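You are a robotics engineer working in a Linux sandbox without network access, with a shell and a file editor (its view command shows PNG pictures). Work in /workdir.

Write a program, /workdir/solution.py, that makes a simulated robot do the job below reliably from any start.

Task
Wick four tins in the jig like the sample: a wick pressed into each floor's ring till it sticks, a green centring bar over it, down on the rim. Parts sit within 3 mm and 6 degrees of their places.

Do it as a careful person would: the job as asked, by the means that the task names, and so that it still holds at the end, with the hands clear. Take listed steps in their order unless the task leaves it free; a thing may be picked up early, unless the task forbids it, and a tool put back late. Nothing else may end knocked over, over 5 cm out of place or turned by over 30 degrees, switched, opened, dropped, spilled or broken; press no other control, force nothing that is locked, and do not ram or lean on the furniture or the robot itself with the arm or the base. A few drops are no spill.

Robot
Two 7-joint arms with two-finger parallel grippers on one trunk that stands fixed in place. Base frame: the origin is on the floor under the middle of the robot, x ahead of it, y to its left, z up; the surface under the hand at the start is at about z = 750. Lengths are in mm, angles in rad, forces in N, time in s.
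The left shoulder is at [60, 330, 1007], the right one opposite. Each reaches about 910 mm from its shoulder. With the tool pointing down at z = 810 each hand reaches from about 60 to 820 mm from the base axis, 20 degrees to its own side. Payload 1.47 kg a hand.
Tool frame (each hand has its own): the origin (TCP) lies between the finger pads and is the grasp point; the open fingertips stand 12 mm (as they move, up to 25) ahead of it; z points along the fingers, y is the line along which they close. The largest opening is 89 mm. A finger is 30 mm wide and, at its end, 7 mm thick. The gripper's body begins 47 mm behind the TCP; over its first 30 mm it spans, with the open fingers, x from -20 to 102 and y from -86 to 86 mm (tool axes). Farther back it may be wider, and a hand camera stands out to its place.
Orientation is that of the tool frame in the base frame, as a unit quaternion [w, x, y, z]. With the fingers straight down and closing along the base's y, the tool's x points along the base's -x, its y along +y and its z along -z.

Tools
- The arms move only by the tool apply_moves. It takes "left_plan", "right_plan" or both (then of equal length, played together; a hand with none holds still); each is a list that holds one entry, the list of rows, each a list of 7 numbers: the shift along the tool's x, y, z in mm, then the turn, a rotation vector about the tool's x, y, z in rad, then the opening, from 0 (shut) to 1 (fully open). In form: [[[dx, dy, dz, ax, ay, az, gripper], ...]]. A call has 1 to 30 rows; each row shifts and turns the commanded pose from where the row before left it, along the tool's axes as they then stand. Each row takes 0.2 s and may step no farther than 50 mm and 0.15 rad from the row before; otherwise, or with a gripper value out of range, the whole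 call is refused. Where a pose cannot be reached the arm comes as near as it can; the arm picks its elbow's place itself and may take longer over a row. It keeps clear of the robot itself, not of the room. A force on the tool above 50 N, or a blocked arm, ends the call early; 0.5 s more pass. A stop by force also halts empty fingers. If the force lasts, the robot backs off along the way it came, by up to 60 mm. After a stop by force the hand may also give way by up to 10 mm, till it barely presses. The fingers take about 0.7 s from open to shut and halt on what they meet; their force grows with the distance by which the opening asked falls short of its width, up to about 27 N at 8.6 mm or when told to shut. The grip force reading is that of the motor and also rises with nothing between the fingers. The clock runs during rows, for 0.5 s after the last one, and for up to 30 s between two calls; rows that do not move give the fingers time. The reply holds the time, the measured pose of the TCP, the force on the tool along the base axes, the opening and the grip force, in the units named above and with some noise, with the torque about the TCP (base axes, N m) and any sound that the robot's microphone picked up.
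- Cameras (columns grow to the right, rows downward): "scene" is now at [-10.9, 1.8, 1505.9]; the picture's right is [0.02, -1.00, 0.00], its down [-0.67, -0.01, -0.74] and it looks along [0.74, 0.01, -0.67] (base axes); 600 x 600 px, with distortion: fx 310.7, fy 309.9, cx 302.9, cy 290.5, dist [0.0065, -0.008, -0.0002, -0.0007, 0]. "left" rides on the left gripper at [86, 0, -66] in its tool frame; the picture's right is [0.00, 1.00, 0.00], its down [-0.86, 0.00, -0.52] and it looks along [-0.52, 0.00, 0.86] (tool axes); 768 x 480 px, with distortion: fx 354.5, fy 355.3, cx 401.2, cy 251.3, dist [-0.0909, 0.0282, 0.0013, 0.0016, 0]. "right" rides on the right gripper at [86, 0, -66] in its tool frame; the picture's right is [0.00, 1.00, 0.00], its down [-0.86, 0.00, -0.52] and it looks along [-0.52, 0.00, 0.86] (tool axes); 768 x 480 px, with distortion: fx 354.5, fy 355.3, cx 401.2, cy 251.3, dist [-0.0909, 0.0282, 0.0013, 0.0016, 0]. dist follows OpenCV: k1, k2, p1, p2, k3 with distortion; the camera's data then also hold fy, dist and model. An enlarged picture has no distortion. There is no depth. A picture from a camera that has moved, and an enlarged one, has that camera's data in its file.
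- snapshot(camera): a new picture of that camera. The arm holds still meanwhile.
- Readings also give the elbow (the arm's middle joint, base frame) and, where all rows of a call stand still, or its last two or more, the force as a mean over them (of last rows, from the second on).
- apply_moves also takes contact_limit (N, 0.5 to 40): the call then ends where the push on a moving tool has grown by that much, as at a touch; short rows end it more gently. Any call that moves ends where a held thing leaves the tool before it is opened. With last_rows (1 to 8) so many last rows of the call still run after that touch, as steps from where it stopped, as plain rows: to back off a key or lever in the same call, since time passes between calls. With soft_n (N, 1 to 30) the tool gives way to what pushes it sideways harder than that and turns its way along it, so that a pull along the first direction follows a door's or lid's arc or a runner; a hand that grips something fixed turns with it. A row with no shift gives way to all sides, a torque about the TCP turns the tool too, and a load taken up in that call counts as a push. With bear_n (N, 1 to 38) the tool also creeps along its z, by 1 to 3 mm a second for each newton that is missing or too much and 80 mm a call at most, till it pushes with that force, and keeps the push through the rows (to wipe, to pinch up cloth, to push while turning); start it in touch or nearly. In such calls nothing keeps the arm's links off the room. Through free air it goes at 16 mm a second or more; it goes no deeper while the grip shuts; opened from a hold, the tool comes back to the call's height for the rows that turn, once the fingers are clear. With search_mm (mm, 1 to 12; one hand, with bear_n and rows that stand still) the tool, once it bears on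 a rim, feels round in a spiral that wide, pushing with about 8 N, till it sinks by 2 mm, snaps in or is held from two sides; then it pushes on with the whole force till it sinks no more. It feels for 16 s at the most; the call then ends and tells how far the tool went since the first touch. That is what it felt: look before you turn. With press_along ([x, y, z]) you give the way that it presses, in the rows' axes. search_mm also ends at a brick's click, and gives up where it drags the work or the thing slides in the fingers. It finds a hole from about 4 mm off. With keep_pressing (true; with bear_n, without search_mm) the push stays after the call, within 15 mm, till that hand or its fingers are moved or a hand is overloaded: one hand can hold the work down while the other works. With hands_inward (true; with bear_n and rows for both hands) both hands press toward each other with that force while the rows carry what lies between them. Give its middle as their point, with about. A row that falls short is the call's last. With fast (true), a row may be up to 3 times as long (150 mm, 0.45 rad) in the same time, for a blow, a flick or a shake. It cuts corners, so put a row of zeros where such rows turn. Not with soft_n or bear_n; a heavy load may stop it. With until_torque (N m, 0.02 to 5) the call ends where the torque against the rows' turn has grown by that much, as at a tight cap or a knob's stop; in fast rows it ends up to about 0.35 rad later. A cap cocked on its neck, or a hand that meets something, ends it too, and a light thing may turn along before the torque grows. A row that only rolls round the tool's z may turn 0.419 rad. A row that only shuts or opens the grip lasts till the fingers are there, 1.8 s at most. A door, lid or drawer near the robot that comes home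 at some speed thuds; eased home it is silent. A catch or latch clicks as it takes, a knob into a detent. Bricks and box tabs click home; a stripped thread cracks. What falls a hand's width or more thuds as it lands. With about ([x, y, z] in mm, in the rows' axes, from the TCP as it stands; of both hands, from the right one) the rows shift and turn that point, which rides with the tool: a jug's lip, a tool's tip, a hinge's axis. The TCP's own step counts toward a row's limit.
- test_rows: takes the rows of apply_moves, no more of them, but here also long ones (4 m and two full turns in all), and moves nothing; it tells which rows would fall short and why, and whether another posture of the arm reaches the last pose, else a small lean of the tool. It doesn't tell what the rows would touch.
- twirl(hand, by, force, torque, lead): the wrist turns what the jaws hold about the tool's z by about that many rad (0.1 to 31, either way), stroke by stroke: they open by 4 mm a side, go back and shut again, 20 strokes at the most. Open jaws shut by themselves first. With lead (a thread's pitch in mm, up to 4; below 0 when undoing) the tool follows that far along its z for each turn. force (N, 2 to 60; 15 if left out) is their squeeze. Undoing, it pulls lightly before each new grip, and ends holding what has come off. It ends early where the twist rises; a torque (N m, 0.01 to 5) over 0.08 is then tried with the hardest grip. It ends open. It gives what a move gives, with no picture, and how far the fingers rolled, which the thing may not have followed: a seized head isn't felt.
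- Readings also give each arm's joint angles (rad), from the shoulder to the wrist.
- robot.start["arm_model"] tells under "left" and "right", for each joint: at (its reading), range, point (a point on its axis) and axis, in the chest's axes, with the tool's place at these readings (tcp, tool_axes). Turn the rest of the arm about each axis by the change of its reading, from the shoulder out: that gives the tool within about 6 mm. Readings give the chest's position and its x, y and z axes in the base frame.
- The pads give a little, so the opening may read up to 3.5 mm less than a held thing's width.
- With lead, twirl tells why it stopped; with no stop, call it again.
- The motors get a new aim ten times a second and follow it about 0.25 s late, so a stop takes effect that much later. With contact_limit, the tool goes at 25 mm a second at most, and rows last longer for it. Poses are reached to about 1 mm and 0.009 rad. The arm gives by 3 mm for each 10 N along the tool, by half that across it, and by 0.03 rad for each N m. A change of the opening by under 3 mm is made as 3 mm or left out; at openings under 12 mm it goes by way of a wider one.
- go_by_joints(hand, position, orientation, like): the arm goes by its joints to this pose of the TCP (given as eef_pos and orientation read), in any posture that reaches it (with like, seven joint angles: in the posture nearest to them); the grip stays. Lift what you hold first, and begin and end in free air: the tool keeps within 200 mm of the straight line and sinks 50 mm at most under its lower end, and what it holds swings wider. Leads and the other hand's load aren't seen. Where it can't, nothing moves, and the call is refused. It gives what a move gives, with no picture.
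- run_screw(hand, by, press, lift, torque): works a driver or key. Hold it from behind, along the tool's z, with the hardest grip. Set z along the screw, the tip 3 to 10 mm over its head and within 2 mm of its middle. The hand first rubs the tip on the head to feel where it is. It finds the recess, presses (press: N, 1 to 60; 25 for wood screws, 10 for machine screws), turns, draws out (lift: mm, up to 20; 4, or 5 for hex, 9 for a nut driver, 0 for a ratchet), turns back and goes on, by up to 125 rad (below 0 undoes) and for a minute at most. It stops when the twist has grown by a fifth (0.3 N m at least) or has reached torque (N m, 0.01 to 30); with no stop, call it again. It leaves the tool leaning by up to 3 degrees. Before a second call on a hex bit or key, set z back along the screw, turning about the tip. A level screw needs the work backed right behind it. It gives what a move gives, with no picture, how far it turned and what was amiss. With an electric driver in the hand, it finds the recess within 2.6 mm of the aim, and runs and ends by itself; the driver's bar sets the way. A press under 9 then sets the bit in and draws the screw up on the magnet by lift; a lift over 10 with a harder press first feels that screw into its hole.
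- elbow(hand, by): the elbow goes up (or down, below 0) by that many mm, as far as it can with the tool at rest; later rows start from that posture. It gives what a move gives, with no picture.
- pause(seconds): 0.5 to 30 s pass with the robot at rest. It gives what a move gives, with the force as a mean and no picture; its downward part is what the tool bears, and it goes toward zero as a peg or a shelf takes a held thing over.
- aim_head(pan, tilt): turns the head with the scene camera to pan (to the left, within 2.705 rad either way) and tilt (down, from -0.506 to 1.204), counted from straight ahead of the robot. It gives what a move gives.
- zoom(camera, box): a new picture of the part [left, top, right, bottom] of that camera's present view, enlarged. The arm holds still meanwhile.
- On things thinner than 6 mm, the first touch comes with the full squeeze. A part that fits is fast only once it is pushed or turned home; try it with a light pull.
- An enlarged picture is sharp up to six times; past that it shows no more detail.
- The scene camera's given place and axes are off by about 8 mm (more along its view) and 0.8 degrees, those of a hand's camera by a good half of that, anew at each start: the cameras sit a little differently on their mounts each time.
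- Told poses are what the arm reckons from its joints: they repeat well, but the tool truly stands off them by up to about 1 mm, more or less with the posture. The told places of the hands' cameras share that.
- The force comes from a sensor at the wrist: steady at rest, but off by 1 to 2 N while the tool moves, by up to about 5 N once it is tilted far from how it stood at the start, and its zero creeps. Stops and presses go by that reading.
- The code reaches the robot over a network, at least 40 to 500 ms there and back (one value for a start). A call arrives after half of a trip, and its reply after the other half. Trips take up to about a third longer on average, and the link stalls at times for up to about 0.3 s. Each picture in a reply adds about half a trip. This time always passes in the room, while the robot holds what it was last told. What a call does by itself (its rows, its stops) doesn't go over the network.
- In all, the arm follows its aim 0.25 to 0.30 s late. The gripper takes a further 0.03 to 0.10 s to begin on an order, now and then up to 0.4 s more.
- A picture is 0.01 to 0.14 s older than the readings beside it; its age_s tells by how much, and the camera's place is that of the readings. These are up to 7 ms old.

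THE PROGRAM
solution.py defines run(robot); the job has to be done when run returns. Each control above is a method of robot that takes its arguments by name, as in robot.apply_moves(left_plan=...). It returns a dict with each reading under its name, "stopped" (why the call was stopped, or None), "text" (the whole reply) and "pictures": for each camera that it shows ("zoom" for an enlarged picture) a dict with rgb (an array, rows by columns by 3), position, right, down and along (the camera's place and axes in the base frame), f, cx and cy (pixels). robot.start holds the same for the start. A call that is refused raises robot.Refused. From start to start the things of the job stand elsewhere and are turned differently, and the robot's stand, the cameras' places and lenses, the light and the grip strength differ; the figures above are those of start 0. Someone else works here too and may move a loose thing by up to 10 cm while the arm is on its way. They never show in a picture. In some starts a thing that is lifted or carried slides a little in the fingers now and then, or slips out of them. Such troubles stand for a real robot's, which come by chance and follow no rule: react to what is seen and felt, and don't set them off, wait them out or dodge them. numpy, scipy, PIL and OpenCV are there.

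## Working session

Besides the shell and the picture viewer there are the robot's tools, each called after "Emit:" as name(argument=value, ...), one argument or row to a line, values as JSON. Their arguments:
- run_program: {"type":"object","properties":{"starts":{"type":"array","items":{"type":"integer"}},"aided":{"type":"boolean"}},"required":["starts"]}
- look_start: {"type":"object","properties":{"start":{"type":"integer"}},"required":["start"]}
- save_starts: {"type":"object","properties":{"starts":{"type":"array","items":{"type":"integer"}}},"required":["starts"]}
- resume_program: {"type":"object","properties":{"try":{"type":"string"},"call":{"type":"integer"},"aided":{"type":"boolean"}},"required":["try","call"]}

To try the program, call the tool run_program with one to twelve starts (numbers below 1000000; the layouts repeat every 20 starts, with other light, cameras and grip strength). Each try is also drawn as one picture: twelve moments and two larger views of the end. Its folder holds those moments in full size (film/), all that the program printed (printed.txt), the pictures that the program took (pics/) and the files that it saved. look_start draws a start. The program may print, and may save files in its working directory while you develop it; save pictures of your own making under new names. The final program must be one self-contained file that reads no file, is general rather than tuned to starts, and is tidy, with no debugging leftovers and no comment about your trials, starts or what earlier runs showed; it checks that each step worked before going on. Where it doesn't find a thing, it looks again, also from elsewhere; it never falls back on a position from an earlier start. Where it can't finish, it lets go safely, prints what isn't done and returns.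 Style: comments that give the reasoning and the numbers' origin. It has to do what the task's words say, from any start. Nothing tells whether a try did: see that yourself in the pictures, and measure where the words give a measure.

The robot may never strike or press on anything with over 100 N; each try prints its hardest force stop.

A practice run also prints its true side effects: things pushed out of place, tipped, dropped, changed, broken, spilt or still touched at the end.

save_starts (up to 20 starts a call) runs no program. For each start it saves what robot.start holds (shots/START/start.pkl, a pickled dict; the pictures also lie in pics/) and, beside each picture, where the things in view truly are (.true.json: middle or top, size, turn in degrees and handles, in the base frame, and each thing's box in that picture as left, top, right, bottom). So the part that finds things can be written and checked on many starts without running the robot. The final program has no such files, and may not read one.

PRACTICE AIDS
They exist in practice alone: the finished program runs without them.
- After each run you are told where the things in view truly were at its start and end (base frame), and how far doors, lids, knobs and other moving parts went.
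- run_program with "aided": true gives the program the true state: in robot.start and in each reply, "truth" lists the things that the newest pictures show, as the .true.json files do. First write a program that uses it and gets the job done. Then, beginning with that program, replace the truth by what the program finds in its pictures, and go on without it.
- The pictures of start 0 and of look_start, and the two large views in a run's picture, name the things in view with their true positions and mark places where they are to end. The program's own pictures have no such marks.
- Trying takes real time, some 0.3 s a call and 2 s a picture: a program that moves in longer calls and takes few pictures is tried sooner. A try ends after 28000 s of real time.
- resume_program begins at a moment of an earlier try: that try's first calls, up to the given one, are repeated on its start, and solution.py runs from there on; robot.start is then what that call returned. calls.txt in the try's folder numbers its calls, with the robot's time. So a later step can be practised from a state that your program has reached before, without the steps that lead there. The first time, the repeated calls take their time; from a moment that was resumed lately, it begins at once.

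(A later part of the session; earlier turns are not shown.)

```bash
cd /workdir; cat src/p5_job.py
```

```text
# ------------------------------------------------------------------------------------- the job

ROUNDS = 24                                 # of looking and working, before giving up
SCAN_HEIGHT = 290.                          # of the camera: a stick is then three pixels wide
# Camera places from the jig's middle. The first set shows twice over where parts are laid out,
# the others also where one may have been pushed or have fallen.
SCAN_SPOTS = [(-30, 380), (-200, 330), (-190, 120), (-10, 110), (-110, 0), (20, -70), (50, -210),
              (-190, -150), (-150, -330), (10, -350)]
MORE_LEFT = [(-70, -150), (70, 20), (-260, 0), (-80, 230), (50, 250), (-120, 480)]
MORE_RIGHT = [(-60, -60), (70, -300), (-240, -280), (-70, -470)]
# The hand's turn, height and lean: the camera has to see the jig from all sides.
CALIBRATION_POSES = [(3.14, 150, .4), (4.2, 130, 0), (3.14, 125, 0), (2.2, 130, 0), (1.4, 180, -.3), (.7, 150, 0)]
SEAT = {TIN: 0., WICK: TIN_FLOOR, BAR: TIN_HEIGHT - BOSS}       # of each foot over the tin's
PRESS = 1.5                                 # N: takes the sticker; from 4 N the stick may slide in the pads
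PULL, PULLS = 2.8, 6                        # shows clearly, yet leaves the tin deep in its pocket; tries
HOLE_PLAY = 1.4                             # of a stick in a bar's hole

Grasp = namedtuple('Grasp', 'tool jaws width')


def released(width):
    """Only a little wider: farther open, the fingertips could catch inside a rim."""
    return max(width + 8, 16.)


def grasps(part):
    """Sets of equally good grasps with level jaws, each with a penalty for being unusual."""
    kind, pose = part.kind, part.pose
    upright = pose.tilt < .05
    leans = np.arange(0, .56, .05) if upright and kind is not BAR else np.arange(-.6, .56, .1 + .05 * (not upright))

    def grasp(point, yaw, lean, jaws, width):
        R = attitude(yaw, lean)
        return Grasp(Pose(point - PINCH * R[:, 2], R), jaws, width)

    if kind is BAR:
        level = abs(pose.R[2, 0]) < .15
        for quarter, lean, slide, narrow in product(range(0, 4, 1 if level else 2), leans, (0, 9, -9, 22, -22), (0, 1)):
            yaw, penalty = pose.yaw + quarter * np.pi / 2, 30 * abs(lean) + abs(slide) + 8 * narrow
            if quarter % 2 == 0:                # across its middle, the fingertips 2.6 mm over a rim
                point = part.middle + slide * pose.R[:, 0] + 8 * UP
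                yield penalty, [grasp(point, yaw, lean, 28. if narrow else kind.jaws, kind.width)]
            elif abs(slide) < 10 and not narrow:        # by its ends, so that leaning rolls it
                yield penalty + 40, [grasp(part.middle + slide * heading(yaw), yaw, lean, 89., 2 * BAR_HALF)]
        return
    yaws = [np.arange(36) * np.pi / 18] if upright else [[pose.yaw], [pose.yaw + np.pi]]
    for (rank, pinch), lean, some, narrow in product(enumerate(kind.pinches), leans, yaws, (0, 1)):
        jaws = kind.width + 10 if narrow else kind.jaws
        yield (15 * rank + 40 * abs(lean) + 8 * narrow,
               [grasp(pose(pinch * UP), yaw, lean, jaws, kind.width) for yaw in some])


class Pocket:
    def __init__(self, centre):
        self.centre, self.floor, self.parts = centre, None, {}
        self.pressed = False                # its wick is pressed in, and nothing has touched it since
        self.tested = False                 # and it has held a pull
        self.stick = np.zeros(3)            # where the stick stands, from the tin's axis

    def place_of(self, kind):
        """Wick and bar go by the tin, which has a millimetre of play in the pocket."""
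        base = self.parts[TIN].pose if TIN in self.parts and kind is not TIN else self.floor
        return Pose(base.p + SEAT[kind] * UP, self.floor.R)

    def seats(self, part, slack=1.):
        """Whether the part sits in its place here, upright to within 4 degrees."""
        offset = part.pose.p - self.place_of(part.kind).p
        return np.hypot(*offset[:2]) < slack * part.kind.play and abs(offset[2]) < 3 and part.pose.tilt < .07

    def done(self, kind):
        return kind in self.parts and (kind is not WICK or self.pressed)

    def ready_for(self, kind):
        return kind is TIN or self.done(TIN if kind is WICK else WICK)


class Job:
    def __init__(self, robot):
        self.left, self.right = Arm(robot, 'left'), Arm(robot, 'right')
        self.arm = self.right               # the one that is out over the table
        self.table, self.jig = TABLE, None
        # The pockets farthest from the wicks and bars come first, so nothing is carried over them.
        self.pockets = [Pocket(c) for c in sorted(pocket_centres(), key=lambda c: (-c[1], -c[0]))]
        self.loose, self.fixtures, self.first_places = [], [], []
        self.held = self.hold = None        # the part in the fingers, and its pose in the tool frame

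    # ---- getting about

    def blocks(self, *but):
        parts = self.loose + [part for pocket in self.pockets for part in pocket.parts.values()]
        return self.fixtures + [block_round(part) for part in parts if part not in but]

    def route(self, goal):
        """Empty, the hand goes above everything; loaded, by the lowest way, lest a part fall far."""
        arm = self.arm
        points = hand_points(max(arm.opening, 89 * arm.grip))
        if self.held:
            points = np.concatenate([points, self.hold(hull_points(self.held.kind))])
            step, bulges, floor, blocks = 20., (0, 50, -50, 110, -110), SPARE, self.blocks(self.held)
        else:
            step, bulges, floor, blocks = 40., (0,), TALLEST, []
        routes = []
        for bulge in bulges:
            poses = arm.path(goal, step, bulge)
            z = np.array([pose.p[2] + lift_needed(pose(points), blocks, self.table + floor) for pose in poses])
            z = np.maximum(ndimage.maximum_filter1d(z, 3), min(arm.aim.p[2], goal.p[2]))    # corners get cut
            z[[0, -1]] = np.maximum(z[[0, -1]], [arm.aim.p[2], goal.p[2]])
            rows = np.arange(len(z))
            z = np.max(z - 25 * np.abs(rows - rows[:, None]), 1)    # no steeper than 25 mm a row
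            poses = [Pose(at(pose.p, height), pose.R) for pose, height in zip(poses, z)]
            beyond = sum(not arm.reaches(pose) for pose in poses)
            routes.append((np.sum(z - z.min() + 30) + 1000 * beyond, poses))
        return min(routes, key=lambda route: route[0])[1]

    def travel(self, goal):
        arm, poses = self.arm, self.route(goal)
        if poses[0].p[2] > arm.aim.p[2] + 1:
            arm.rise(poses[0].p[2] - arm.aim.p[2])
        if arm.can_follow(poses[1:]):
            arm.play(arm.steps(poses[1], 49.) + poses[2:])
        else:
            arm.change_posture(poses[-1], self.table + 230)
        if arm.aim.p[2] > goal.p[2] + 1:
            arm.line(goal, 25.)

    def use(self, arm):
        """The other arm goes out to its own side, away from the work."""
        if arm is not self.arm:
            self.travel(self.arm.posed(np.array([230., 560. * self.arm.sign, 1080.]), .7))
            self.arm = arm

    def hover(self, tool):
        return Pose(at(tool.p, max(self.table + 130, tool.p[2] + 50)), tool.R)

    # ---- choosing how to hold a part

    def stance(self, arm, part, grasp, blocks):
        """What it costs to have the hand there, for tight room and an awkward turn, and the grasp,
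        raised as far as it takes to keep the fingertips off what the part lies on."""
        tool, jaws, width = grasp
        if not (arm.reaches(tool) and arm.reaches(self.hover(tool))):
            return np.inf, None
        tips = tool(np.concatenate(finger_boxes(width) + finger_boxes(jaws)))
        sink = max(part.points[:, 2].min() + .8 - tips[:, 2].min(), 0)
        tool = tool.moved(sink * UP)
        points = tool(np.concatenate([hand_points(jaws), hand_points(width)]))
        gap = clearance(points, [block for block in blocks if beside(tool.p[None], block)[0] < 300])
        if sink > 12 or gap < .5 or points[:, 2].min() < self.table + .5:
            return np.inf, None
        return max(10 - gap, 0) + 2 * abs(arm.turn_of(tool) - part.kind.turn), Grasp(tool, jaws, width)

    def stance_at(self, arm, part, hold, width, goal):
        """The easiest stance for setting the part down at the goal, leaning the hand to right it."""
        up = hold.R[:, 2]
        if part.kind is BAR and width < BAR_HALF:       # held across, it can only be levelled
            up = np.cross(hold.R[:, 0], Y) * np.sign(-hold.R[0, 0])
        lean = np.clip(np.arctan2(-up[0], -up[2]), -.95, .56)
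        hosts = [host for pocket in self.pockets if apart(pocket.floor.p, goal.p) < 5 for host in pocket.parts.values()]
        blocks, options = self.blocks(part, *hosts), [(np.inf, None)]
        turns = 4 if hosts and part.kind is BAR else 24         # bars go square to the jig
        for yaw in goal.yaw + np.arange(turns) * 2 * np.pi / turns:
            tool = Pose(goal.p, attitude(yaw, lean))
            there = Part(part.kind, tool * hold)
            tilt = there.pose.tilt              # within 0.42 of a face, a part falls back onto it
            if (tilt > .1 and hosts) or abs(wrap(tilt, np.pi / 2) if part.kind is BAR else tilt) > .42:
                break
            shift = goal.p - at(there.middle, there.points[:, 2].min())
            there.pose = there.pose.moved(shift)
            cost, grasp = self.stance(arm, there, Grasp(tool.moved(shift), released(width), width), blocks)
            options.append((cost + 100 * tilt, grasp and grasp.tool))
        return min(options, key=lambda option: option[0])

    def choose_grasp(self, arm, part, goals):
        """The best grasp from which the part can be set down at one of the goals, and that goal."""
        blocks, best = self.blocks(part, *self.tins_round(part)), (np.inf, None, None)
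        for penalty, options in sorted(grasps(part), key=lambda option: option[0]):
            if penalty > best[0]:
                break
            cost, grasp = min((self.stance(arm, part, grasp, blocks) for grasp in options), key=lambda o: o[0])
            for goal in goals if cost + penalty < best[0] else []:
                more = self.stance_at(arm, part, grasp.tool.inverse() * part.pose, grasp.width, goal)[0]
                if more < np.inf:
                    best = min(best, (cost + penalty + more, grasp, goal), key=lambda option: option[0])
                    break
        return best[1:]

    def tins_round(self, part):
        """The tin in whose middle a wick stands, if any: the fingers have room in its mouth."""
        return [pocket.parts[TIN] for pocket in self.pockets
                if part.kind is WICK and TIN in pocket.parts and pocket.seats(part, 2.)]

    def free_spots(self, part):
        """Bare table for a part: between the places where parts first stood, clear of all else."""
        places = [first.pose.p for first in self.first_places]
        plate = [Block(first.pose, np.full(2, 30.), 30., self.table + PLATE_TOP)
                 for first in self.first_places if first.kind is WICK]
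        spots = np.array([at(a + s * (b - a), self.table) for a, b in combinations(places, 2)
                          for s in np.linspace(0, 1, 6)]).reshape(-1, 3)
        room = np.min([beside(spots, block) for block in self.blocks(part) + plate], 0)
        beyond = np.maximum(np.linalg.norm((spots - self.left.shoulder)[:, :2], axis=1) - 620, 0)
        cost = np.linalg.norm(spots - part.pose.p, axis=1) + 5 * np.maximum(70 - room, 0) + 10 * beyond
        chosen = []
        for k in np.argsort(cost):
            if room[k] > 42 and all(apart(spots[k], other.p) > 30 for other in chosen):
                chosen.append(Pose(spots[k]))
        return chosen[:6]

    # ---- looking

    def scan(self, arm, spots, height=SCAN_HEIGHT):
        self.use(arm)
        arm.grip, views = 0., []
        for spot in spots:
            self.travel(arm.viewpoint(at(spot, self.table + height)))
            views.append(arm.look())
        return views

    def circle_jig(self, arm, jig):
        self.use(arm)
        arm.grip, views = 0., []
        for turn, height, lean in CALIBRATION_POSES:
            self.travel(arm.nearest(at(jig.p, TABLE + height), turn, lean))
            views.append(arm.look())
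        return views

    def find_and_calibrate(self):
        for x in (480, 580, 400):
            views = self.scan(self.left, [(x, y) for y in (400, 140, -120)], 430)
            for jig in find_jig(Plan(views, (250, -400), (900, 650)), TABLE):
                jig, fix, support = calibrate(self.circle_jig(self.left, jig), jig, 10.)
                if support > .5:
                    self.left.fix, self.table = fix, jig.p[2] - JIG_TOP
                    self.right.fix = calibrate(self.circle_jig(self.right, jig), jig, .3)[1]
                    self.place_jig(jig)
                    return
        raise Mishap('the jig was not found')

    def place_jig(self, jig):
        self.jig = jig
        for pocket in self.pockets:
            pocket.floor = jig * Pose(pocket.centre - (JIG_TOP - POCKET_FLOOR) * UP)
        self.fixtures = [Block(jig, np.full(2, JIG_HALF), 8., jig.p[2]),
                         Block(Pose(jig.p + SAMPLE_PLACE), SAMPLE_HALF, 8., self.table + TALLEST)]

    def follow_jig(self, views, tins, guess):
        """The jig slides at 2 to 3 N, so it creeps as tins go in. Tells whether it was seen."""
        for view in views:
            view.rims = [tin.pose(TIN_HEIGHT * UP) for tin in tins]
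        jig, support = fit_flat(views, jig_outline, guess, (4., 2., 1.))
        if support > .45:
            self.place_jig(jig)
        return support > .45

    def take_stock(self):
        """Finds everything anew, and sorts the parts into those in their places and the rest."""
        views = self.scan(self.left, self.jig.p[:2] + SCAN_SPOTS)
        stock = Stock(views, self.jig)
        if not self.follow_jig(views, stock.of(TIN), self.jig):
            if not any(self.follow_jig(views, stock.of(TIN), jig) for jig in find_jig(stock.plan, self.table)):
                raise Mishap('the jig is not where it was')
            stock = Stock(views, self.jig)
        if not stock.complete():
            views += self.scan(self.left, self.jig.p[:2] + MORE_LEFT)
            views += self.scan(self.right, self.jig.p[:2] + MORE_RIGHT)
            stock = Stock(views, self.jig)
        self.loose = list(stock.parts)
        for pocket in self.pockets:
            pocket.parts = {}
            for part in stock.parts:            # tins, then wicks, then bars; from afar with more slack
                if pocket.ready_for(part.kind) and pocket.seats(part, 2.):
                    self.enter(part, pocket)
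            pocket.pressed &= WICK in pocket.parts
        self.first_places = self.first_places or [Part(part.kind, part.pose) for part in self.loose]

    def enter(self, part, pocket):
        """In its place, a part's height is known better than a picture tells it."""
< truncated lines 277-343 >
...oss = self.look_at(Part(kind, now), pinched=True), self.arm.pose.R[:, 1]
        directions = np.array([np.cross(across, UP), across, -UP])
        spread = [.4 if kind is WICK else 2, 1.5, 2]    # a tab is too small to tell its distance

        def attempt(slide, swivel):
            def place(x):
                return now.moved(x[:3] @ directions - slide * UP, swivel * (1 + x[3]) * across, pinch)
            x, support = fit([view], OUTLINES[kind], place, spread + [.4], (2.5, 1.5, 1., .7))
            return support - .15 * bool(swivel), place(x)

        options = [attempt(0, 0)]
        if options[0][0] < .75:
            options += [attempt(slide, swivel) for slide in range(0, 22, 3) for swivel in (0, .1, -.1)]
        support, now = max(options, key=lambda option: option[0])
        if support < .3:
            raise Mishap(f'the {kind.name} is not seen in the fingers')
        self.hold = self.arm.pose.inverse() * now

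    # ---- taking and putting

    def approach(self, part, grasp):
        """Comes down round the part with open fingers, gently, in case something has been moved."""
        arm, relative = self.arm, part.pose.inverse() * grasp.tool

        def fresh(*how):
            yaw = part.pose.yaw
            self.measure(part, *how)
            if part.kind is not BAR and part.pose.tilt < .05:   # a round thing's turn means nothing
                part.pose = part.pose.moved(0, (yaw - part.pose.yaw) * UP)
            return part.pose * relative

        arm.grip = grasp.jaws / 89
        self.travel(self.hover(grasp.tool))
        tool = fresh('where it was', 7.)
        arm.line(Pose(at(tool.p, arm.aim.p[2] - 15), tool.R))
        if arm.line(tool, 20., contact_limit=5):
            raise Mishap(f'the hand met something on its way to the {part.kind.name}')
        if not self.tins_round(part):
            tool = fresh('between the fingers', 4., True)
        if apart(tool.p, arm.pose.p) > 1.5:
            arm.settle(tool)

    def close_on(self, part, width):
        """Shuts the fingers, and notes the part's pose in the tool frame: they centre and square it."""
        arm = self.arm
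        arm.jaws(0.)
        if abs(arm.opening - width) > min(4, width / 2):
            raise Mishap(f'the fingers missed the {part.kind.name}')
        hold = arm.pose.inverse() * part.pose
        axis, flank = hold.R[:, 2], hold.R[:, np.argmax(np.abs(hold.R[1]))]
        across = flank * np.sign(flank[1]) if part.kind is BAR else unit(Y - axis[1] * axis)
        hold = hold.moved(0, rotvec(swing_onto(across, Y)), PINCH * UP)
        self.held, self.hold = part, hold.moved(-Part(part.kind, hold).middle[1] * Y)

    def pick(self, part, grasp):
        self.approach(part, grasp)
        self.close_on(part, grasp.width)

    def hand_for(self, foot):
        """The hand's pose at which the held part stands upright at `foot`, with no needless turn."""
        now = self.arm.pose * self.hold
        return Pose(foot, swing_onto(now.R[:, 2], UP) @ now.R) * self.hold.inverse()

    def carry(self, goal, above):
        tool = self.stance_at(self.arm, self.held, self.hold, self.arm.opening, goal)[1]
        if tool is None:
            raise Mishap(f'there is no room for the hand with the {self.held.kind.name}')
        self.travel(tool.moved(above * UP))
        return tool

    def bring(self, pocket, above):
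        place = pocket.place_of(self.held.kind)
        self.carry(place, above)
        self.check_hold()
        self.arm.settle(self.hand_for(place.p + above * UP))

    def lower(self, height, step, limit=3.):
        """Takes the held part's foot straight down to this height, or till it meets something.
        Gives how far it stayed above."""
        arm = self.arm
        arm.line(arm.aim.moved((height - (arm.aim * self.hold).p[2]) * UP), step, contact_limit=limit)
        return (arm.pose * self.hold).p[2] - height

    def let_go(self, part, level):
        """Opens, and notes that the part will stand at this level."""
        now = self.arm.pose * self.hold
        part.pose, self.held = Pose(at(now.p, level), rot(now.yaw * UP)), None
        self.arm.jaws(released(self.arm.opening) / 89)

    def seat(self, part, pocket):
        """Rises, and sees that the part has stayed in its place."""
        self.arm.line(self.hover(self.arm.aim), 20.)
        if part.kind is TIN:
            self.measure(part, 'in its place')
            tins = [other.parts[TIN] for other in self.pockets if TIN in other.parts]
            self.follow_jig([self.arm.look()], tins + [part], self.jig)
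        else:
            self.survey(pocket, part)
        if not pocket.seats(part):
            raise Mishap(f'the {part.kind.name} is off its place')
        self.enter(part, pocket)

    def put_down(self, spot):
        """Feels for the table, as the part may have slid in the fingers."""
        self.arm.line(self.carry(spot, SPARE).moved(-15 * UP), 1.5, contact_limit=3.)
        self.let_go(self.held, self.table)
        self.arm.line(self.hover(self.arm.aim), 20.)

    def shift(self, part):
        """Stands a part on a free spot, with whichever arm can. Tells whether one could."""
        for arm in (self.left, self.right):
            grasp, spot = self.choose_grasp(arm, part, self.free_spots(part))
            if grasp:
                self.use(arm)
                self.pick(part, grasp)
                self.put_down(spot)
                return True
        return False

    def tidy(self):
        """Stands one of the parts that lie askew or on the jig on the table, from the top down.
        Tells whether it did."""
        strays = [part for part in self.loose if part.pose.tilt > .05 or part.pose.p[2] > self.table + PLATE_TOP + 2]
        return any(self.shift(part) for part in sorted(strays, key=lambda part: (BAR, TIN, WICK).index(part.kind)))

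    def standing(self, kind):
        return [part for part in self.loose if part.kind is kind and part.pose.tilt < .05]

    def fetch(self, kind, pocket):
        """Takes a loose part of the kind with the left hand, the handiest first."""
        for part in sorted(self.standing(kind), key=lambda part: 2 * apart(part.pose.p, self.jig.p)
                           + apart(part.pose.p, self.left.shoulder)):
            grasp = self.choose_grasp(self.left, part, [pocket.place_of(kind)])[0]
            if (not grasp or grasp.width > 70) and self.shift(part):    # by its ends, a bar can't be seated
                grasp = self.choose_grasp(self.left, part, [pocket.place_of(kind)])[0]
            if grasp:
                self.use(self.left)
                self.pick(part, grasp)
                return part
        raise Mishap(f'neither hand gets at a {kind.name}')

    # ---- the three steps

    def set_tin(self, pocket):
        """A tin has 1 mm of play. In the middle of it, it gives way to a nudge on its wick."""
        tin, floor = self.fetch(TIN, pocket), pocket.floor.p[2]
        self.bring(pocket, JIG_TOP - POCKET_FLOOR + SPARE)
        for tries_left in reversed(range(5)):
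            if self.lower(floor - .5, 1.5, 8.) > JIG_TOP - POCKET_FLOOR - CHAMFER:
                raise Mishap('the tin does not go into its pocket')
            tin.pose = Pose(at((self.arm.pose * self.hold).p, floor))
            off = self.off_centre(tin)
            if np.linalg.norm(off) < .4 or not tries_left:
                break
            self.arm.line(self.arm.aim.moved(3.5 * UP - .8 * off))
        self.let_go(tin, floor)
        self.seat(tin, pocket)

    def press_into_ring(self, pocket):
        """The ring leaves the tab 0.9 mm of play. The fingers open while they still press, since
        easing off with the stick in them tends to peel the sticker."""
        wick, level = self.held, pocket.place_of(WICK).p[2]
        if self.lower(level + 4.5, 2.5) > 2.5:
            raise Mishap('the wick meets something in its tin')
        self.measure(pocket.parts[TIN], 'in its pocket')
        self.arm.settle(self.hand_for(pocket.place_of(WICK).p + 2 * UP), .4, .003)
        self.arm.press(PRESS)
        if abs((self.arm.pose * self.hold).p[2] - level) > 3:
            raise Mishap('the wick does not bear on the floor of its tin')
        self.let_go(wick, level)

    def lifts_tin(self, tin):
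        """A light pull on the wick: one that sticks takes its tin along. Rubbing on the pocket's
        wall would peel it, so the pull goes toward the pocket's middle."""
        arm = self.arm
        start, off, before = arm.pose.p, self.off_centre(tin), self.sight(tin)
        arm.line(Pose(start + PULL * UP - off, arm.aim.R))
        return self.sight(tin)[2] - before[2] > max(arm.pose.p[2] - start[2], 2.) / 2

    def find_tab(self):
        """Sees where the tab of the wick in the fingers truly is, if the tin's wall allows."""
        wick = Part(WICK, self.arm.pose * self.hold)
        pose, support = fit_flat([self.look_at(wick, pinched=True)], wick_outline, wick.pose, (2., 1.2, .7))
        if support > .4:
            self.hold = self.arm.pose.inverse() * pose

    def set_wick(self, pocket):
        """The sticker peels off at the least push on the stick. So a wick that holds the pull is
        let go with its tin hanging free, and is not touched again. The pull itself may peel it,
        so when the tries run out, the last thing done is a press."""
        wick = pocket.parts.get(WICK)
        if wick:
            grasp = self.choose_grasp(self.left, wick, [pocket.place_of(WICK)])[0]
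            if not grasp:
                raise Mishap('there is no room for the hand at a wick')
            self.use(self.left)
            self.approach(wick, grasp)
        else:
            wick = self.fetch(WICK, pocket)
            self.bring(pocket, TIN_HEIGHT - TIN_FLOOR + SPARE)
            self.press_into_ring(pocket)
        for _ in range(PULLS):
            self.close_on(wick, WICK.width)
            pocket.tested = self.lifts_tin(pocket.parts[TIN])
            if pocket.tested:
                self.let_go(wick, pocket.place_of(WICK).p[2])
                break
            self.arm.rise(3.5)
            self.find_tab()
            self.press_into_ring(pocket)
        self.seat(wick, pocket)
        pocket.pressed = True

    def thread(self, stick, foot, step):
        """Takes the held bar to this place over or round the stick. Tells whether it met something."""
        touched = self.arm.line(self.hand_for(foot), step, contact_limit=3.)
        hole = (self.arm.pose * self.hold)(BAR_TOP * UP)
        if hole[2] < stick[2] + WICK_LENGTH + BAR_TOP - BOSS and apart(hole, stick) > HOLE_PLAY + .2:
            raise Mishap('the bar has brushed its wick')
        return touched

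    def set_bar(self, pocket):
        """The hole must not touch the stick. With the stick's tip just inside the wide funnel
        under it, the bar is lined up; then it comes down in short moves, each steering the next."""
        bar, tin, tip = self.fetch(BAR, pocket), pocket.parts[TIN], TIN_FLOOR + WICK_LENGTH - SEAT[BAR]
        self.bring(pocket, tip + SPARE)
        self.lower(pocket.place_of(BAR).p[2] + tip + 5, 3.)
        middle = self.sight(tin)
        stick, seat = middle + pocket.stick + TIN_FLOOR * UP, middle[2] + SEAT[BAR]
        self.arm.settle(self.hand_for(at(stick, seat + tip - 2)), .4)
        for above in (tip - 10, tip - 22, BOSS + 3):
            if self.thread(stick, at(stick, seat + above), 3.):
                raise Mishap('the bar does not go over its wick')
        # The boss has 1 mm of play along the bar, so it has to go toward the tin's middle. The
        # opening pads take the bar some 0.6 mm to their side, which is met halfway.
        along, lead = (self.arm.pose * self.hold).R[:, 0], .3 * self.arm.aim.R[:, 1]
        off = -pocket.stick @ along
        for shift in np.clip([off / 2, off, off + .6, off - .6, off], -.9, .9):
            self.thread(stick, at(stick + shift * along + lead, seat - 1), 1.2)
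            if (self.arm.pose * self.hold).p[2] < seat + 3:
                break
            self.thread(stick, at(stick, seat + BOSS + 4), 3.)
        else:
            raise Mishap('the bar does not go down on the rim')
        self.let_go(bar, seat)
        self.seat(bar, pocket)

    # ---- the whole

    def steps_left(self):
        return [(kind, pocket) for kind in (TIN, WICK, BAR) for pocket in self.pockets if not pocket.done(kind)]

    def can_do(self, kind, pocket):
        in_the_way = any(np.min(np.linalg.norm((part.points - pocket.floor.p)[:, :2], axis=1)) < MOUTH
                         for part in self.loose)
        return pocket.ready_for(kind) and not in_the_way and (kind in pocket.parts or self.standing(kind))

    def free_hand(self):
        """After a mishap: puts down what is still held, else just opens, and rises."""
        arm, part = self.arm, self.held
        for pocket in self.pockets:             # what was carried may have struck a wick
            if part and apart(arm.pose.p, pocket.floor.p) < 80:
                pocket.pressed = False
        with suppress(Mishap, StopIteration):
            if part and arm.opening > part.kind.width / 2:
                part.pose = arm.pose * self.hold
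                self.put_down(next(spot for spot in self.free_spots(part)
                                   if self.stance_at(arm, part, self.hold, arm.opening, spot)[1]))
        self.held = None
        with suppress(Mishap):
            if arm.grip == 0 and arm.opening > 1:
                arm.jaws(released(arm.opening) / 89)
        with suppress(Mishap):
            arm.rise(max(self.table + 130 - arm.aim.p[2], 0), 20.)

    def work(self):
        """Each round begins with a fresh look, so the last one checks the finished job."""
        steps, idle = {TIN: self.set_tin, WICK: self.set_wick, BAR: self.set_bar}, 0
        for _ in range(ROUNDS):
            try:
                if not self.jig:
                    self.find_and_calibrate()
                self.take_stock()
                if not self.steps_left() or idle == 2:
                    return
                if self.tidy():
                    continue
                idle += 1
                for kind, pocket in self.steps_left():
                    if self.can_do(kind, pocket):
                        idle = 0
                        steps[kind](pocket)
            except Mishap as mishap:
                print(f'Looking again, since {mishap}.')
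                self.free_hand()

    def report(self):
        left = [f'{kind.name} {self.pockets.index(pocket) + 1}' for kind, pocket in self.steps_left()]
        print('Not done: ' + ', '.join(left) if left else 'All four tins are wicked.')
        for number, pocket in enumerate(self.pockets, 1):
            if pocket.done(WICK) and not pocket.tested:
                print(f'Wick {number} is pressed in, but has not held a pull.')


def run(robot):
    job = Job(robot)
    job.work()
    job.report()
```

```bash
cd /workdir; sed -n 272,348p src/p5_job.py; cat src/p2_arm.py
```

```text
            pocket.pressed &= WICK in pocket.parts
        self.first_places = self.first_places or [Part(part.kind, part.pose) for part in self.loose]

    def enter(self, part, pocket):
        """In its place, a part's height is known better than a picture tells it."""
        part.pose = Pose(at(part.pose.p, pocket.place_of(part.kind).p[2]), rot(part.pose.yaw * UP))
        self.loose = [other for other in self.loose if other is not part]
        pocket.parts[part.kind] = part

    def look_at(self, part, pinched=False):
        """An enlarged picture of a part. Of a wick between the fingers, only the foot shows."""
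        points = part.points
        if pinched and part.kind is WICK:
            points = points[hull_points(WICK)[:, 2] < 25]
        view = self.arm.look(points)
        view.rims = [tin.pose(TIN_HEIGHT * UP) for tin in self.tins_round(part)]
        if self.held and self.held.kind is not part.kind:
            view.hide((self.arm.pose * self.hold)(hull_points(self.held.kind)))
        return view

    def measure(self, part, where, reach=4., pinched=False):
        """Looks closely at a part where it is thought to be, and corrects its place. In a tin, a
        wick's tab is hidden and its tip is easily taken for the rim, so only its sides count."""
        outline = shaft_outline if self.tins_round(part) else OUTLINES[part.kind]
        view = self.look_at(part, pinched)
        pose, support = fit_flat([view], outline, part.pose, (reach, 2.5, 1.5, 1.))
        if support < .3:
            raise Mishap(f'the {part.kind.name} is not {where}')
        part.pose = pose
        return view

    def off_centre(self, tin):
        """How far a tin on a pocket's floor stands from its middle; zero if that cannot be seen."""
        view = self.measure(tin, 'in its pocket')
        view.rims = [tin.pose(TIN_HEIGHT * UP)]
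        middle, support = fit_flat([view], mouth_outline, tin.pose, (2., 1.2, .7))
        return (tin.pose.p - middle.p) * (support > .6)

    def sight(self, tin):
        """Where a tin's foot is, height and all: the rim's size in the picture tells."""
        x, support = fit([self.look_at(tin)], tin_outline, tin.pose.moved, [2, 2, 4], (4., 2., 1., .7))
        if support < .3:
            raise Mishap('the tin is not seen in its pocket')
        return tin.pose.p + x

    def survey(self, pocket, *parts):
        """Finds what stands in a tin. A picture tells only how far to the side of the rim's middle
        the stick is, so two are taken from sides well apart, and each is set by the rim in it."""
        arm, tin, views = self.arm, pocket.parts[TIN], []
        wick = pocket.parts.get(WICK, parts[0])
        for turn in sorted((.8, 2.1), key=lambda turn: abs(turn - arm.turn_of(arm.aim))):
            self.travel(arm.nearest(at(tin.pose.p, self.table + 145), turn, 0))
            views.append(arm.look(np.concatenate([part.points for part in (tin, wick, *parts)])))
            seen, support = fit_flat(views[-1:], tin_outline, tin.pose, (4., 2.5, 1.5, .8))
            if support < .3:
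                raise Mishap('the tin is not in its pocket')
            tin.pose = seen if len(views) == 1 else tin.pose
            views[-1].origin += tin.pose.p - seen.p
        for part in {wick, *parts}:
            if part is wick:
                part.pose, support = fit_flat(views, shaft_outline, pocket.place_of(WICK), (4., 2.5, 1.5, .8))
            else:
                part.pose, support = fit_free(views, bar_outline, part.pose, (4., 2.5, 1.5, .8))
            if support < .3:
                raise Mishap(f'the {part.kind.name} is not in its place')
        pocket.stick = at(wick.pose.p - tin.pose.p, 0)

    def check_hold(self):
        """Sees how the part lies in the fingers now. The pads have some play to the side, and it
        may have slid down. A swivel looks much like a slide, so it has to fit clearly better."""
        kind, now, pinch = self.held.kind, self.arm.pose * self.hold, self.arm.pose(PINCH * UP)
        view, across = self.look_at(Part(kind, now), pinched=True), self.arm.pose.R[:, 1]
        directions = np.array([np.cross(across, UP), across, -UP])
        spread = [.4 if kind is WICK else 2, 1.5, 2]    # a tab is too small to tell its distance

        def attempt(slide, swivel):
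            def place(x):
# ------------------------------------------------------------------------------------ the arms

class Arm:
    """Rows count from the commanded pose, which is never told, so `aim` keeps track of it.

    A hand's `turn` is its yaw off the line from its shoulder, which is about the last joint's
    angle plus pi. Moves keep it between 0 and 2 pi, and so never run that joint into its stop.
    """

    def __init__(self, robot, side):
        self.robot, self.side = robot, side
        self.sign = 1 if side == 'left' else -1
        self.shoulder = np.array([60., 330. * self.sign, 1007.])
        self.fix, self.grip = np.zeros(6), 1.
        self.read(robot.start)
        self.aim, self.landings = self.pose, 1
        self.lens = View(robot.start['pictures'][side], self.pose, self.opening, self.fix)

    def read(self, reply):
        w, x, y, z = reply[self.side + '_orientation']
        self.pose = Pose(reply[self.side + '_eef_pos'], Rotation.from_quat([x, y, z, w]).as_matrix())
        self.opening, self.force = reply[self.side + '_opening'], reply[self.side + '_force']
        self.roll = reply[self.side + '_joint angles'][6]

    def azimuth(self, p):
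        return bearing(p - self.shoulder)

    def posed(self, p, turn, lean=0.):
        return Pose(p, attitude(self.azimuth(p) + self.sign * turn, lean))

    def turn_of(self, pose):
        return self.sign * (yaw_and_lean(pose.R)[0] - self.azimuth(pose.p)) % (2 * np.pi)

    def reaches(self, pose):
        """From the arm model: the wrist lies 247 mm behind the TCP and 76 mm aside, and the arm
        is stretched when that point is 649 mm from the shoulder."""
        back = pose(-247 * UP) - self.shoulder
        axial = back @ pose.R[:, 2]
        radial = np.sqrt(max(back @ back - axial ** 2, 0))
        return np.hypot(axial, radial - 76) < 640 and .3 < self.turn_of(pose) < 5.9

    def nearest(self, p, turn, lean):
        """The pose at p, drawn toward the shoulder as far as the reach demands."""
        inward = -10 * heading(self.azimuth(p))
        poses = (self.posed(p + k * inward, turn, lean) for k in range(60))
        return next(filter(self.reaches, poses), self.aim)

    def viewpoint(self, eye):
        """The pose with the camera at `eye`, looking down; short of it, it looks out toward it."""
        eye = at(self.shoulder, eye[2]) + max(apart(eye, self.shoulder), 290) * heading(self.azimuth(eye))
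        wanted = eye - self.posed(eye, np.pi, STRAIGHT_DOWN).R @ CAMERA
        got = self.nearest(wanted, np.pi, STRAIGHT_DOWN).p
        return self.posed(got, np.pi, STRAIGHT_DOWN - min(apart(got, wanted) / 300, .35))

    def call(self, control, **arguments):
        try:
            return getattr(self.robot, control)(**arguments)
        except self.robot.Refused as refusal:
            raise Mishap(f'{control} was refused ({refusal})') from None

    def plan(self, poses):
        steps = [a.inverse() * b for a, b in zip([self.aim] + poses, poses)]
        return {self.side + '_plan': [[[*s.p.tolist(), *rotvec(s.R).tolist(), float(self.grip)] for s in steps]]}

    def can_follow(self, poses):
        some = poses[::-(len(poses) // 30 + 1)][::-1]
        return 'fall short' not in self.call('test_rows', **self.plan(some))['text']

    def change_posture(self, goal, height):
        """For where a joint would reach its end: by the joints to the goal, arriving with them in
        mid-range. That swings the hand about, so it is done from high up."""
        start, end = (self.nearest(at(pose.p, max(pose.p[2], height)), self.turn_of(pose), yaw_and_lean(pose.R)[1])
                      for pose in (self.aim, goal))
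        self.line(start)
        x, y, z, w = Rotation.from_matrix(end.R).as_quat().tolist()
        self.read(self.call('go_by_joints', hand=self.side, position=end.p.tolist(), orientation=[w, x, y, z],
                            like=[0., .6, 0., 1.7, 0., 1.2, float(self.turn_of(end) - np.pi)]))
        self.aim, self.landings = self.pose, 1
        if np.linalg.norm(self.pose.p - end.p) > 10:
            raise Mishap(f'the {self.side} arm did not get there')
        self.line(goal)

    def play(self, poses, **options):
        """One row per pose. Tells whether a touch ended it; any other stop is a mishap."""
        for first in range(0, len(poses), 30):
            start, batch = self.aim, poses[first:first + 30]
            reply = self.call('apply_moves', **self.plan(batch), **options)
            self.read(reply)
            stop, way = reply['stopped'], batch[-1].p - start.p
            if stop and 'as much as was asked' in stop:
                got = unit(way) * (unit(way) @ (self.pose.p - start.p))
                self.aim, self.landings = Pose(start.p + got, batch[-1].R), 1
                return True
            if stop or 'out of reach' in reply['text']:
                self.aim, self.landings = self.pose, 1
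                raise Mishap(f'the {self.side} arm ' + (stop.split(';')[0] if stop else 'fell short'))
            self.aim = batch[-1]
            if np.linalg.norm(way) > 2:         # landings scatter by 0.5 mm round the aim: average
                self.landings = min(self.landings + 1, 6)
                self.aim = self.aim.moved((self.pose.p - self.aim.p) / self.landings)
        return False

    def steps(self, goal, step):
        shift, turn = goal.p - self.aim.p, rotvec(goal.R @ self.aim.R.T)
        n = int(np.ceil(max(np.linalg.norm(shift) / step, np.linalg.norm(turn) / .14, 1)))
        return [self.aim.moved(shift * k / n, turn * k / n) for k in range(1, n + 1)]

    def line(self, goal, step=40., **options):
        return self.play(self.steps(goal, step), **options)

    def settle(self, goal, near=.6, level=.015):
        """Lands this near to the goal in plan, and this near to level.

        The arm ignores an error under 1 mm and 8 mrad, so small corrections don't work. It is
        sent aside by more than that and comes in anew, till it happens to land well.
        """
        idle = self.force[2]
        for _ in range(10):
            if self.force[2] > idle + 2.5:      # it touches: stay higher
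                goal = goal.moved(2 * UP)
            tilt = rotvec(self.pose.R @ goal.R.T)
            askew = np.linalg.norm(tilt[:2]) > level
            if not askew and apart(self.pose.p, goal.p) < near and abs(self.pose.p[2] - goal.p[2]) < 1.2:
                return
            self.play(self.steps(goal.moved(2.5 * UP, .02 * askew * goal.R[:, 0]), 10.) + [goal])
            miss = self.pose.p - goal.p, rotvec(self.pose.R @ goal.R.T) * askew
            self.aim = self.aim.moved(miss[0] / 4, miss[1] / 5)

    def rise(self, by, step=25.):
        self.line(self.aim.moved(by * UP), step)

    def press(self, force):
        """Bears straight down with this force for a second and a half."""
        idle = self.force[2]
        for _ in range(5):
            self.play([self.aim] * 8, bear_n=force, press_along=(-UP @ self.aim.R).tolist())
            borne = self.force[2] - idle
            sunk = self.pose.p[2] - .4 * borne  # the commanded pose stays as deep as the arm gave
            self.aim, self.landings = Pose(at(self.aim.p, sunk), self.aim.R), 1
            if borne > force / 2:
                return

    def jaws(self, grip):
        self.grip = min(grip, 1.)
        self.play([self.aim])

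    def path(self, goal, step, bulge=0.):
        """Level poses from the present one to the goal, bowed out sideways by `bulge` mm."""
        turn = self.roll + np.pi + wrap(self.turn_of(self.aim) - self.roll - np.pi)
        start = np.array([turn, yaw_and_lean(self.aim.R)[1]])
        change = np.array([self.turn_of(goal), yaw_and_lean(goal.R)[1]]) - start
        way = at(goal.p - self.aim.p, 0)
        aside = bulge * np.cross(UP, unit(way))
        pace = np.hypot(np.linalg.norm(way), np.pi * bulge)
        spin = np.linalg.norm(change) + pace / 240          # 240 mm: the nearest to the shoulder
        shares = np.linspace(0, 1, int(max(pace / step, spin / .14)) + 2)
        return [self.posed(self.aim.p + s * way + np.sin(np.pi * s) * aside, *(start + s * change))
                for s in shares]

    def look(self, points=None):
        """A picture from this hand's camera; an enlarged one of the points, if any are given."""
        if points is None:
            picture = self.call('snapshot', camera=self.side)['pictures'][self.side]
        else:
            self.lens.correct(self.fix)
            uv = self.lens.project((self.lens.tool * self.pose.inverse())(points))
            frame = np.array(self.lens.clear.shape[::-1])
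            half = frame / 2 * np.clip(np.max((np.ptp(uv, axis=0) + 60) / frame), 1 / 6, 1)
            middle = np.clip((uv.min(0) + uv.max(0)) / 2, half, frame - half)
            box = [int(v) for v in (*(middle - half), *(middle + half))]
            picture = self.call('zoom', camera=self.side, box=box)['pictures']['zoom']
        return View(picture, self.pose, self.opening, self.fix)


# ------------------------------------------------------------------------------ keeping clear

Block = namedtuple('Block', 'pose half radius top')     # an obstacle: in plan, a rounded rectangle


def block_round(part):
    frame = Pose(0 * UP, rot(bearing(part.pose.R[:, 0 if part.kind is BAR else 2]) * UP))
    points = frame.inverse()(part.points)
    low, high = points.min(0), points.max(0)
    half = (high - low)[:2] / 2
    return Block(Pose(frame((low + high) / 2), frame.R), half, half.min() - 2, high[2])


def beside(points, block):
    """How far each point lies outside the block, in plan."""
    corner = np.abs(block.pose.inverse()(points)[:, :2]) - block.half + block.radius
    return np.linalg.norm(np.maximum(corner, 0), axis=1) - block.radius


def clearance(points, blocks):
    """The least gap, as far as it is under 10 mm."""
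    low = [points[points[:, 2] < block.top + 10] for block in blocks]
    return min([10.] + [np.maximum(beside(p, block), p[:, 2] - block.top).min() for p, block in zip(low, blocks) if len(p)])


def lift_needed(points, blocks, floor):
    """By how much the points have to rise to pass over the floor and all blocks."""
    lifts = [block.top + SPARE - np.min(points[beside(points, block) < 12, 2], initial=np.inf) for block in blocks]
    return max(lifts + [floor - points[:, 2].min()])


@lru_cache
def hand_points(opening):
    """Points all over the fingers, their links, the body, the camera and the wrist."""
    spans = [((-9, 9), (-66 - opening / 4, 66 + opening / 4), (-60, -42)),
             ((-32, 32), (-62, 62), (-130, -56)), ((32, 102), (-25, 25), (-100, -47)),
             ((-55, 55), (-55, 55), (-260, -130))]
    points = []
    for box in finger_boxes(opening) + [np.array(list(product(*span))) for span in spans]:
        low, high = box.min(0), box.max(0)
        pitch = 9 if high[2] > -45 else 14      # under a wick's block, which is 14 wide
        grid = np.array(list(product(*(np.linspace(a, b, int((b - a) / pitch) + 2) for a, b in zip(low, high)))))
        points.append(grid[np.any((grid == low) | (grid == high), 1)])
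    return np.concatenate(points)
```

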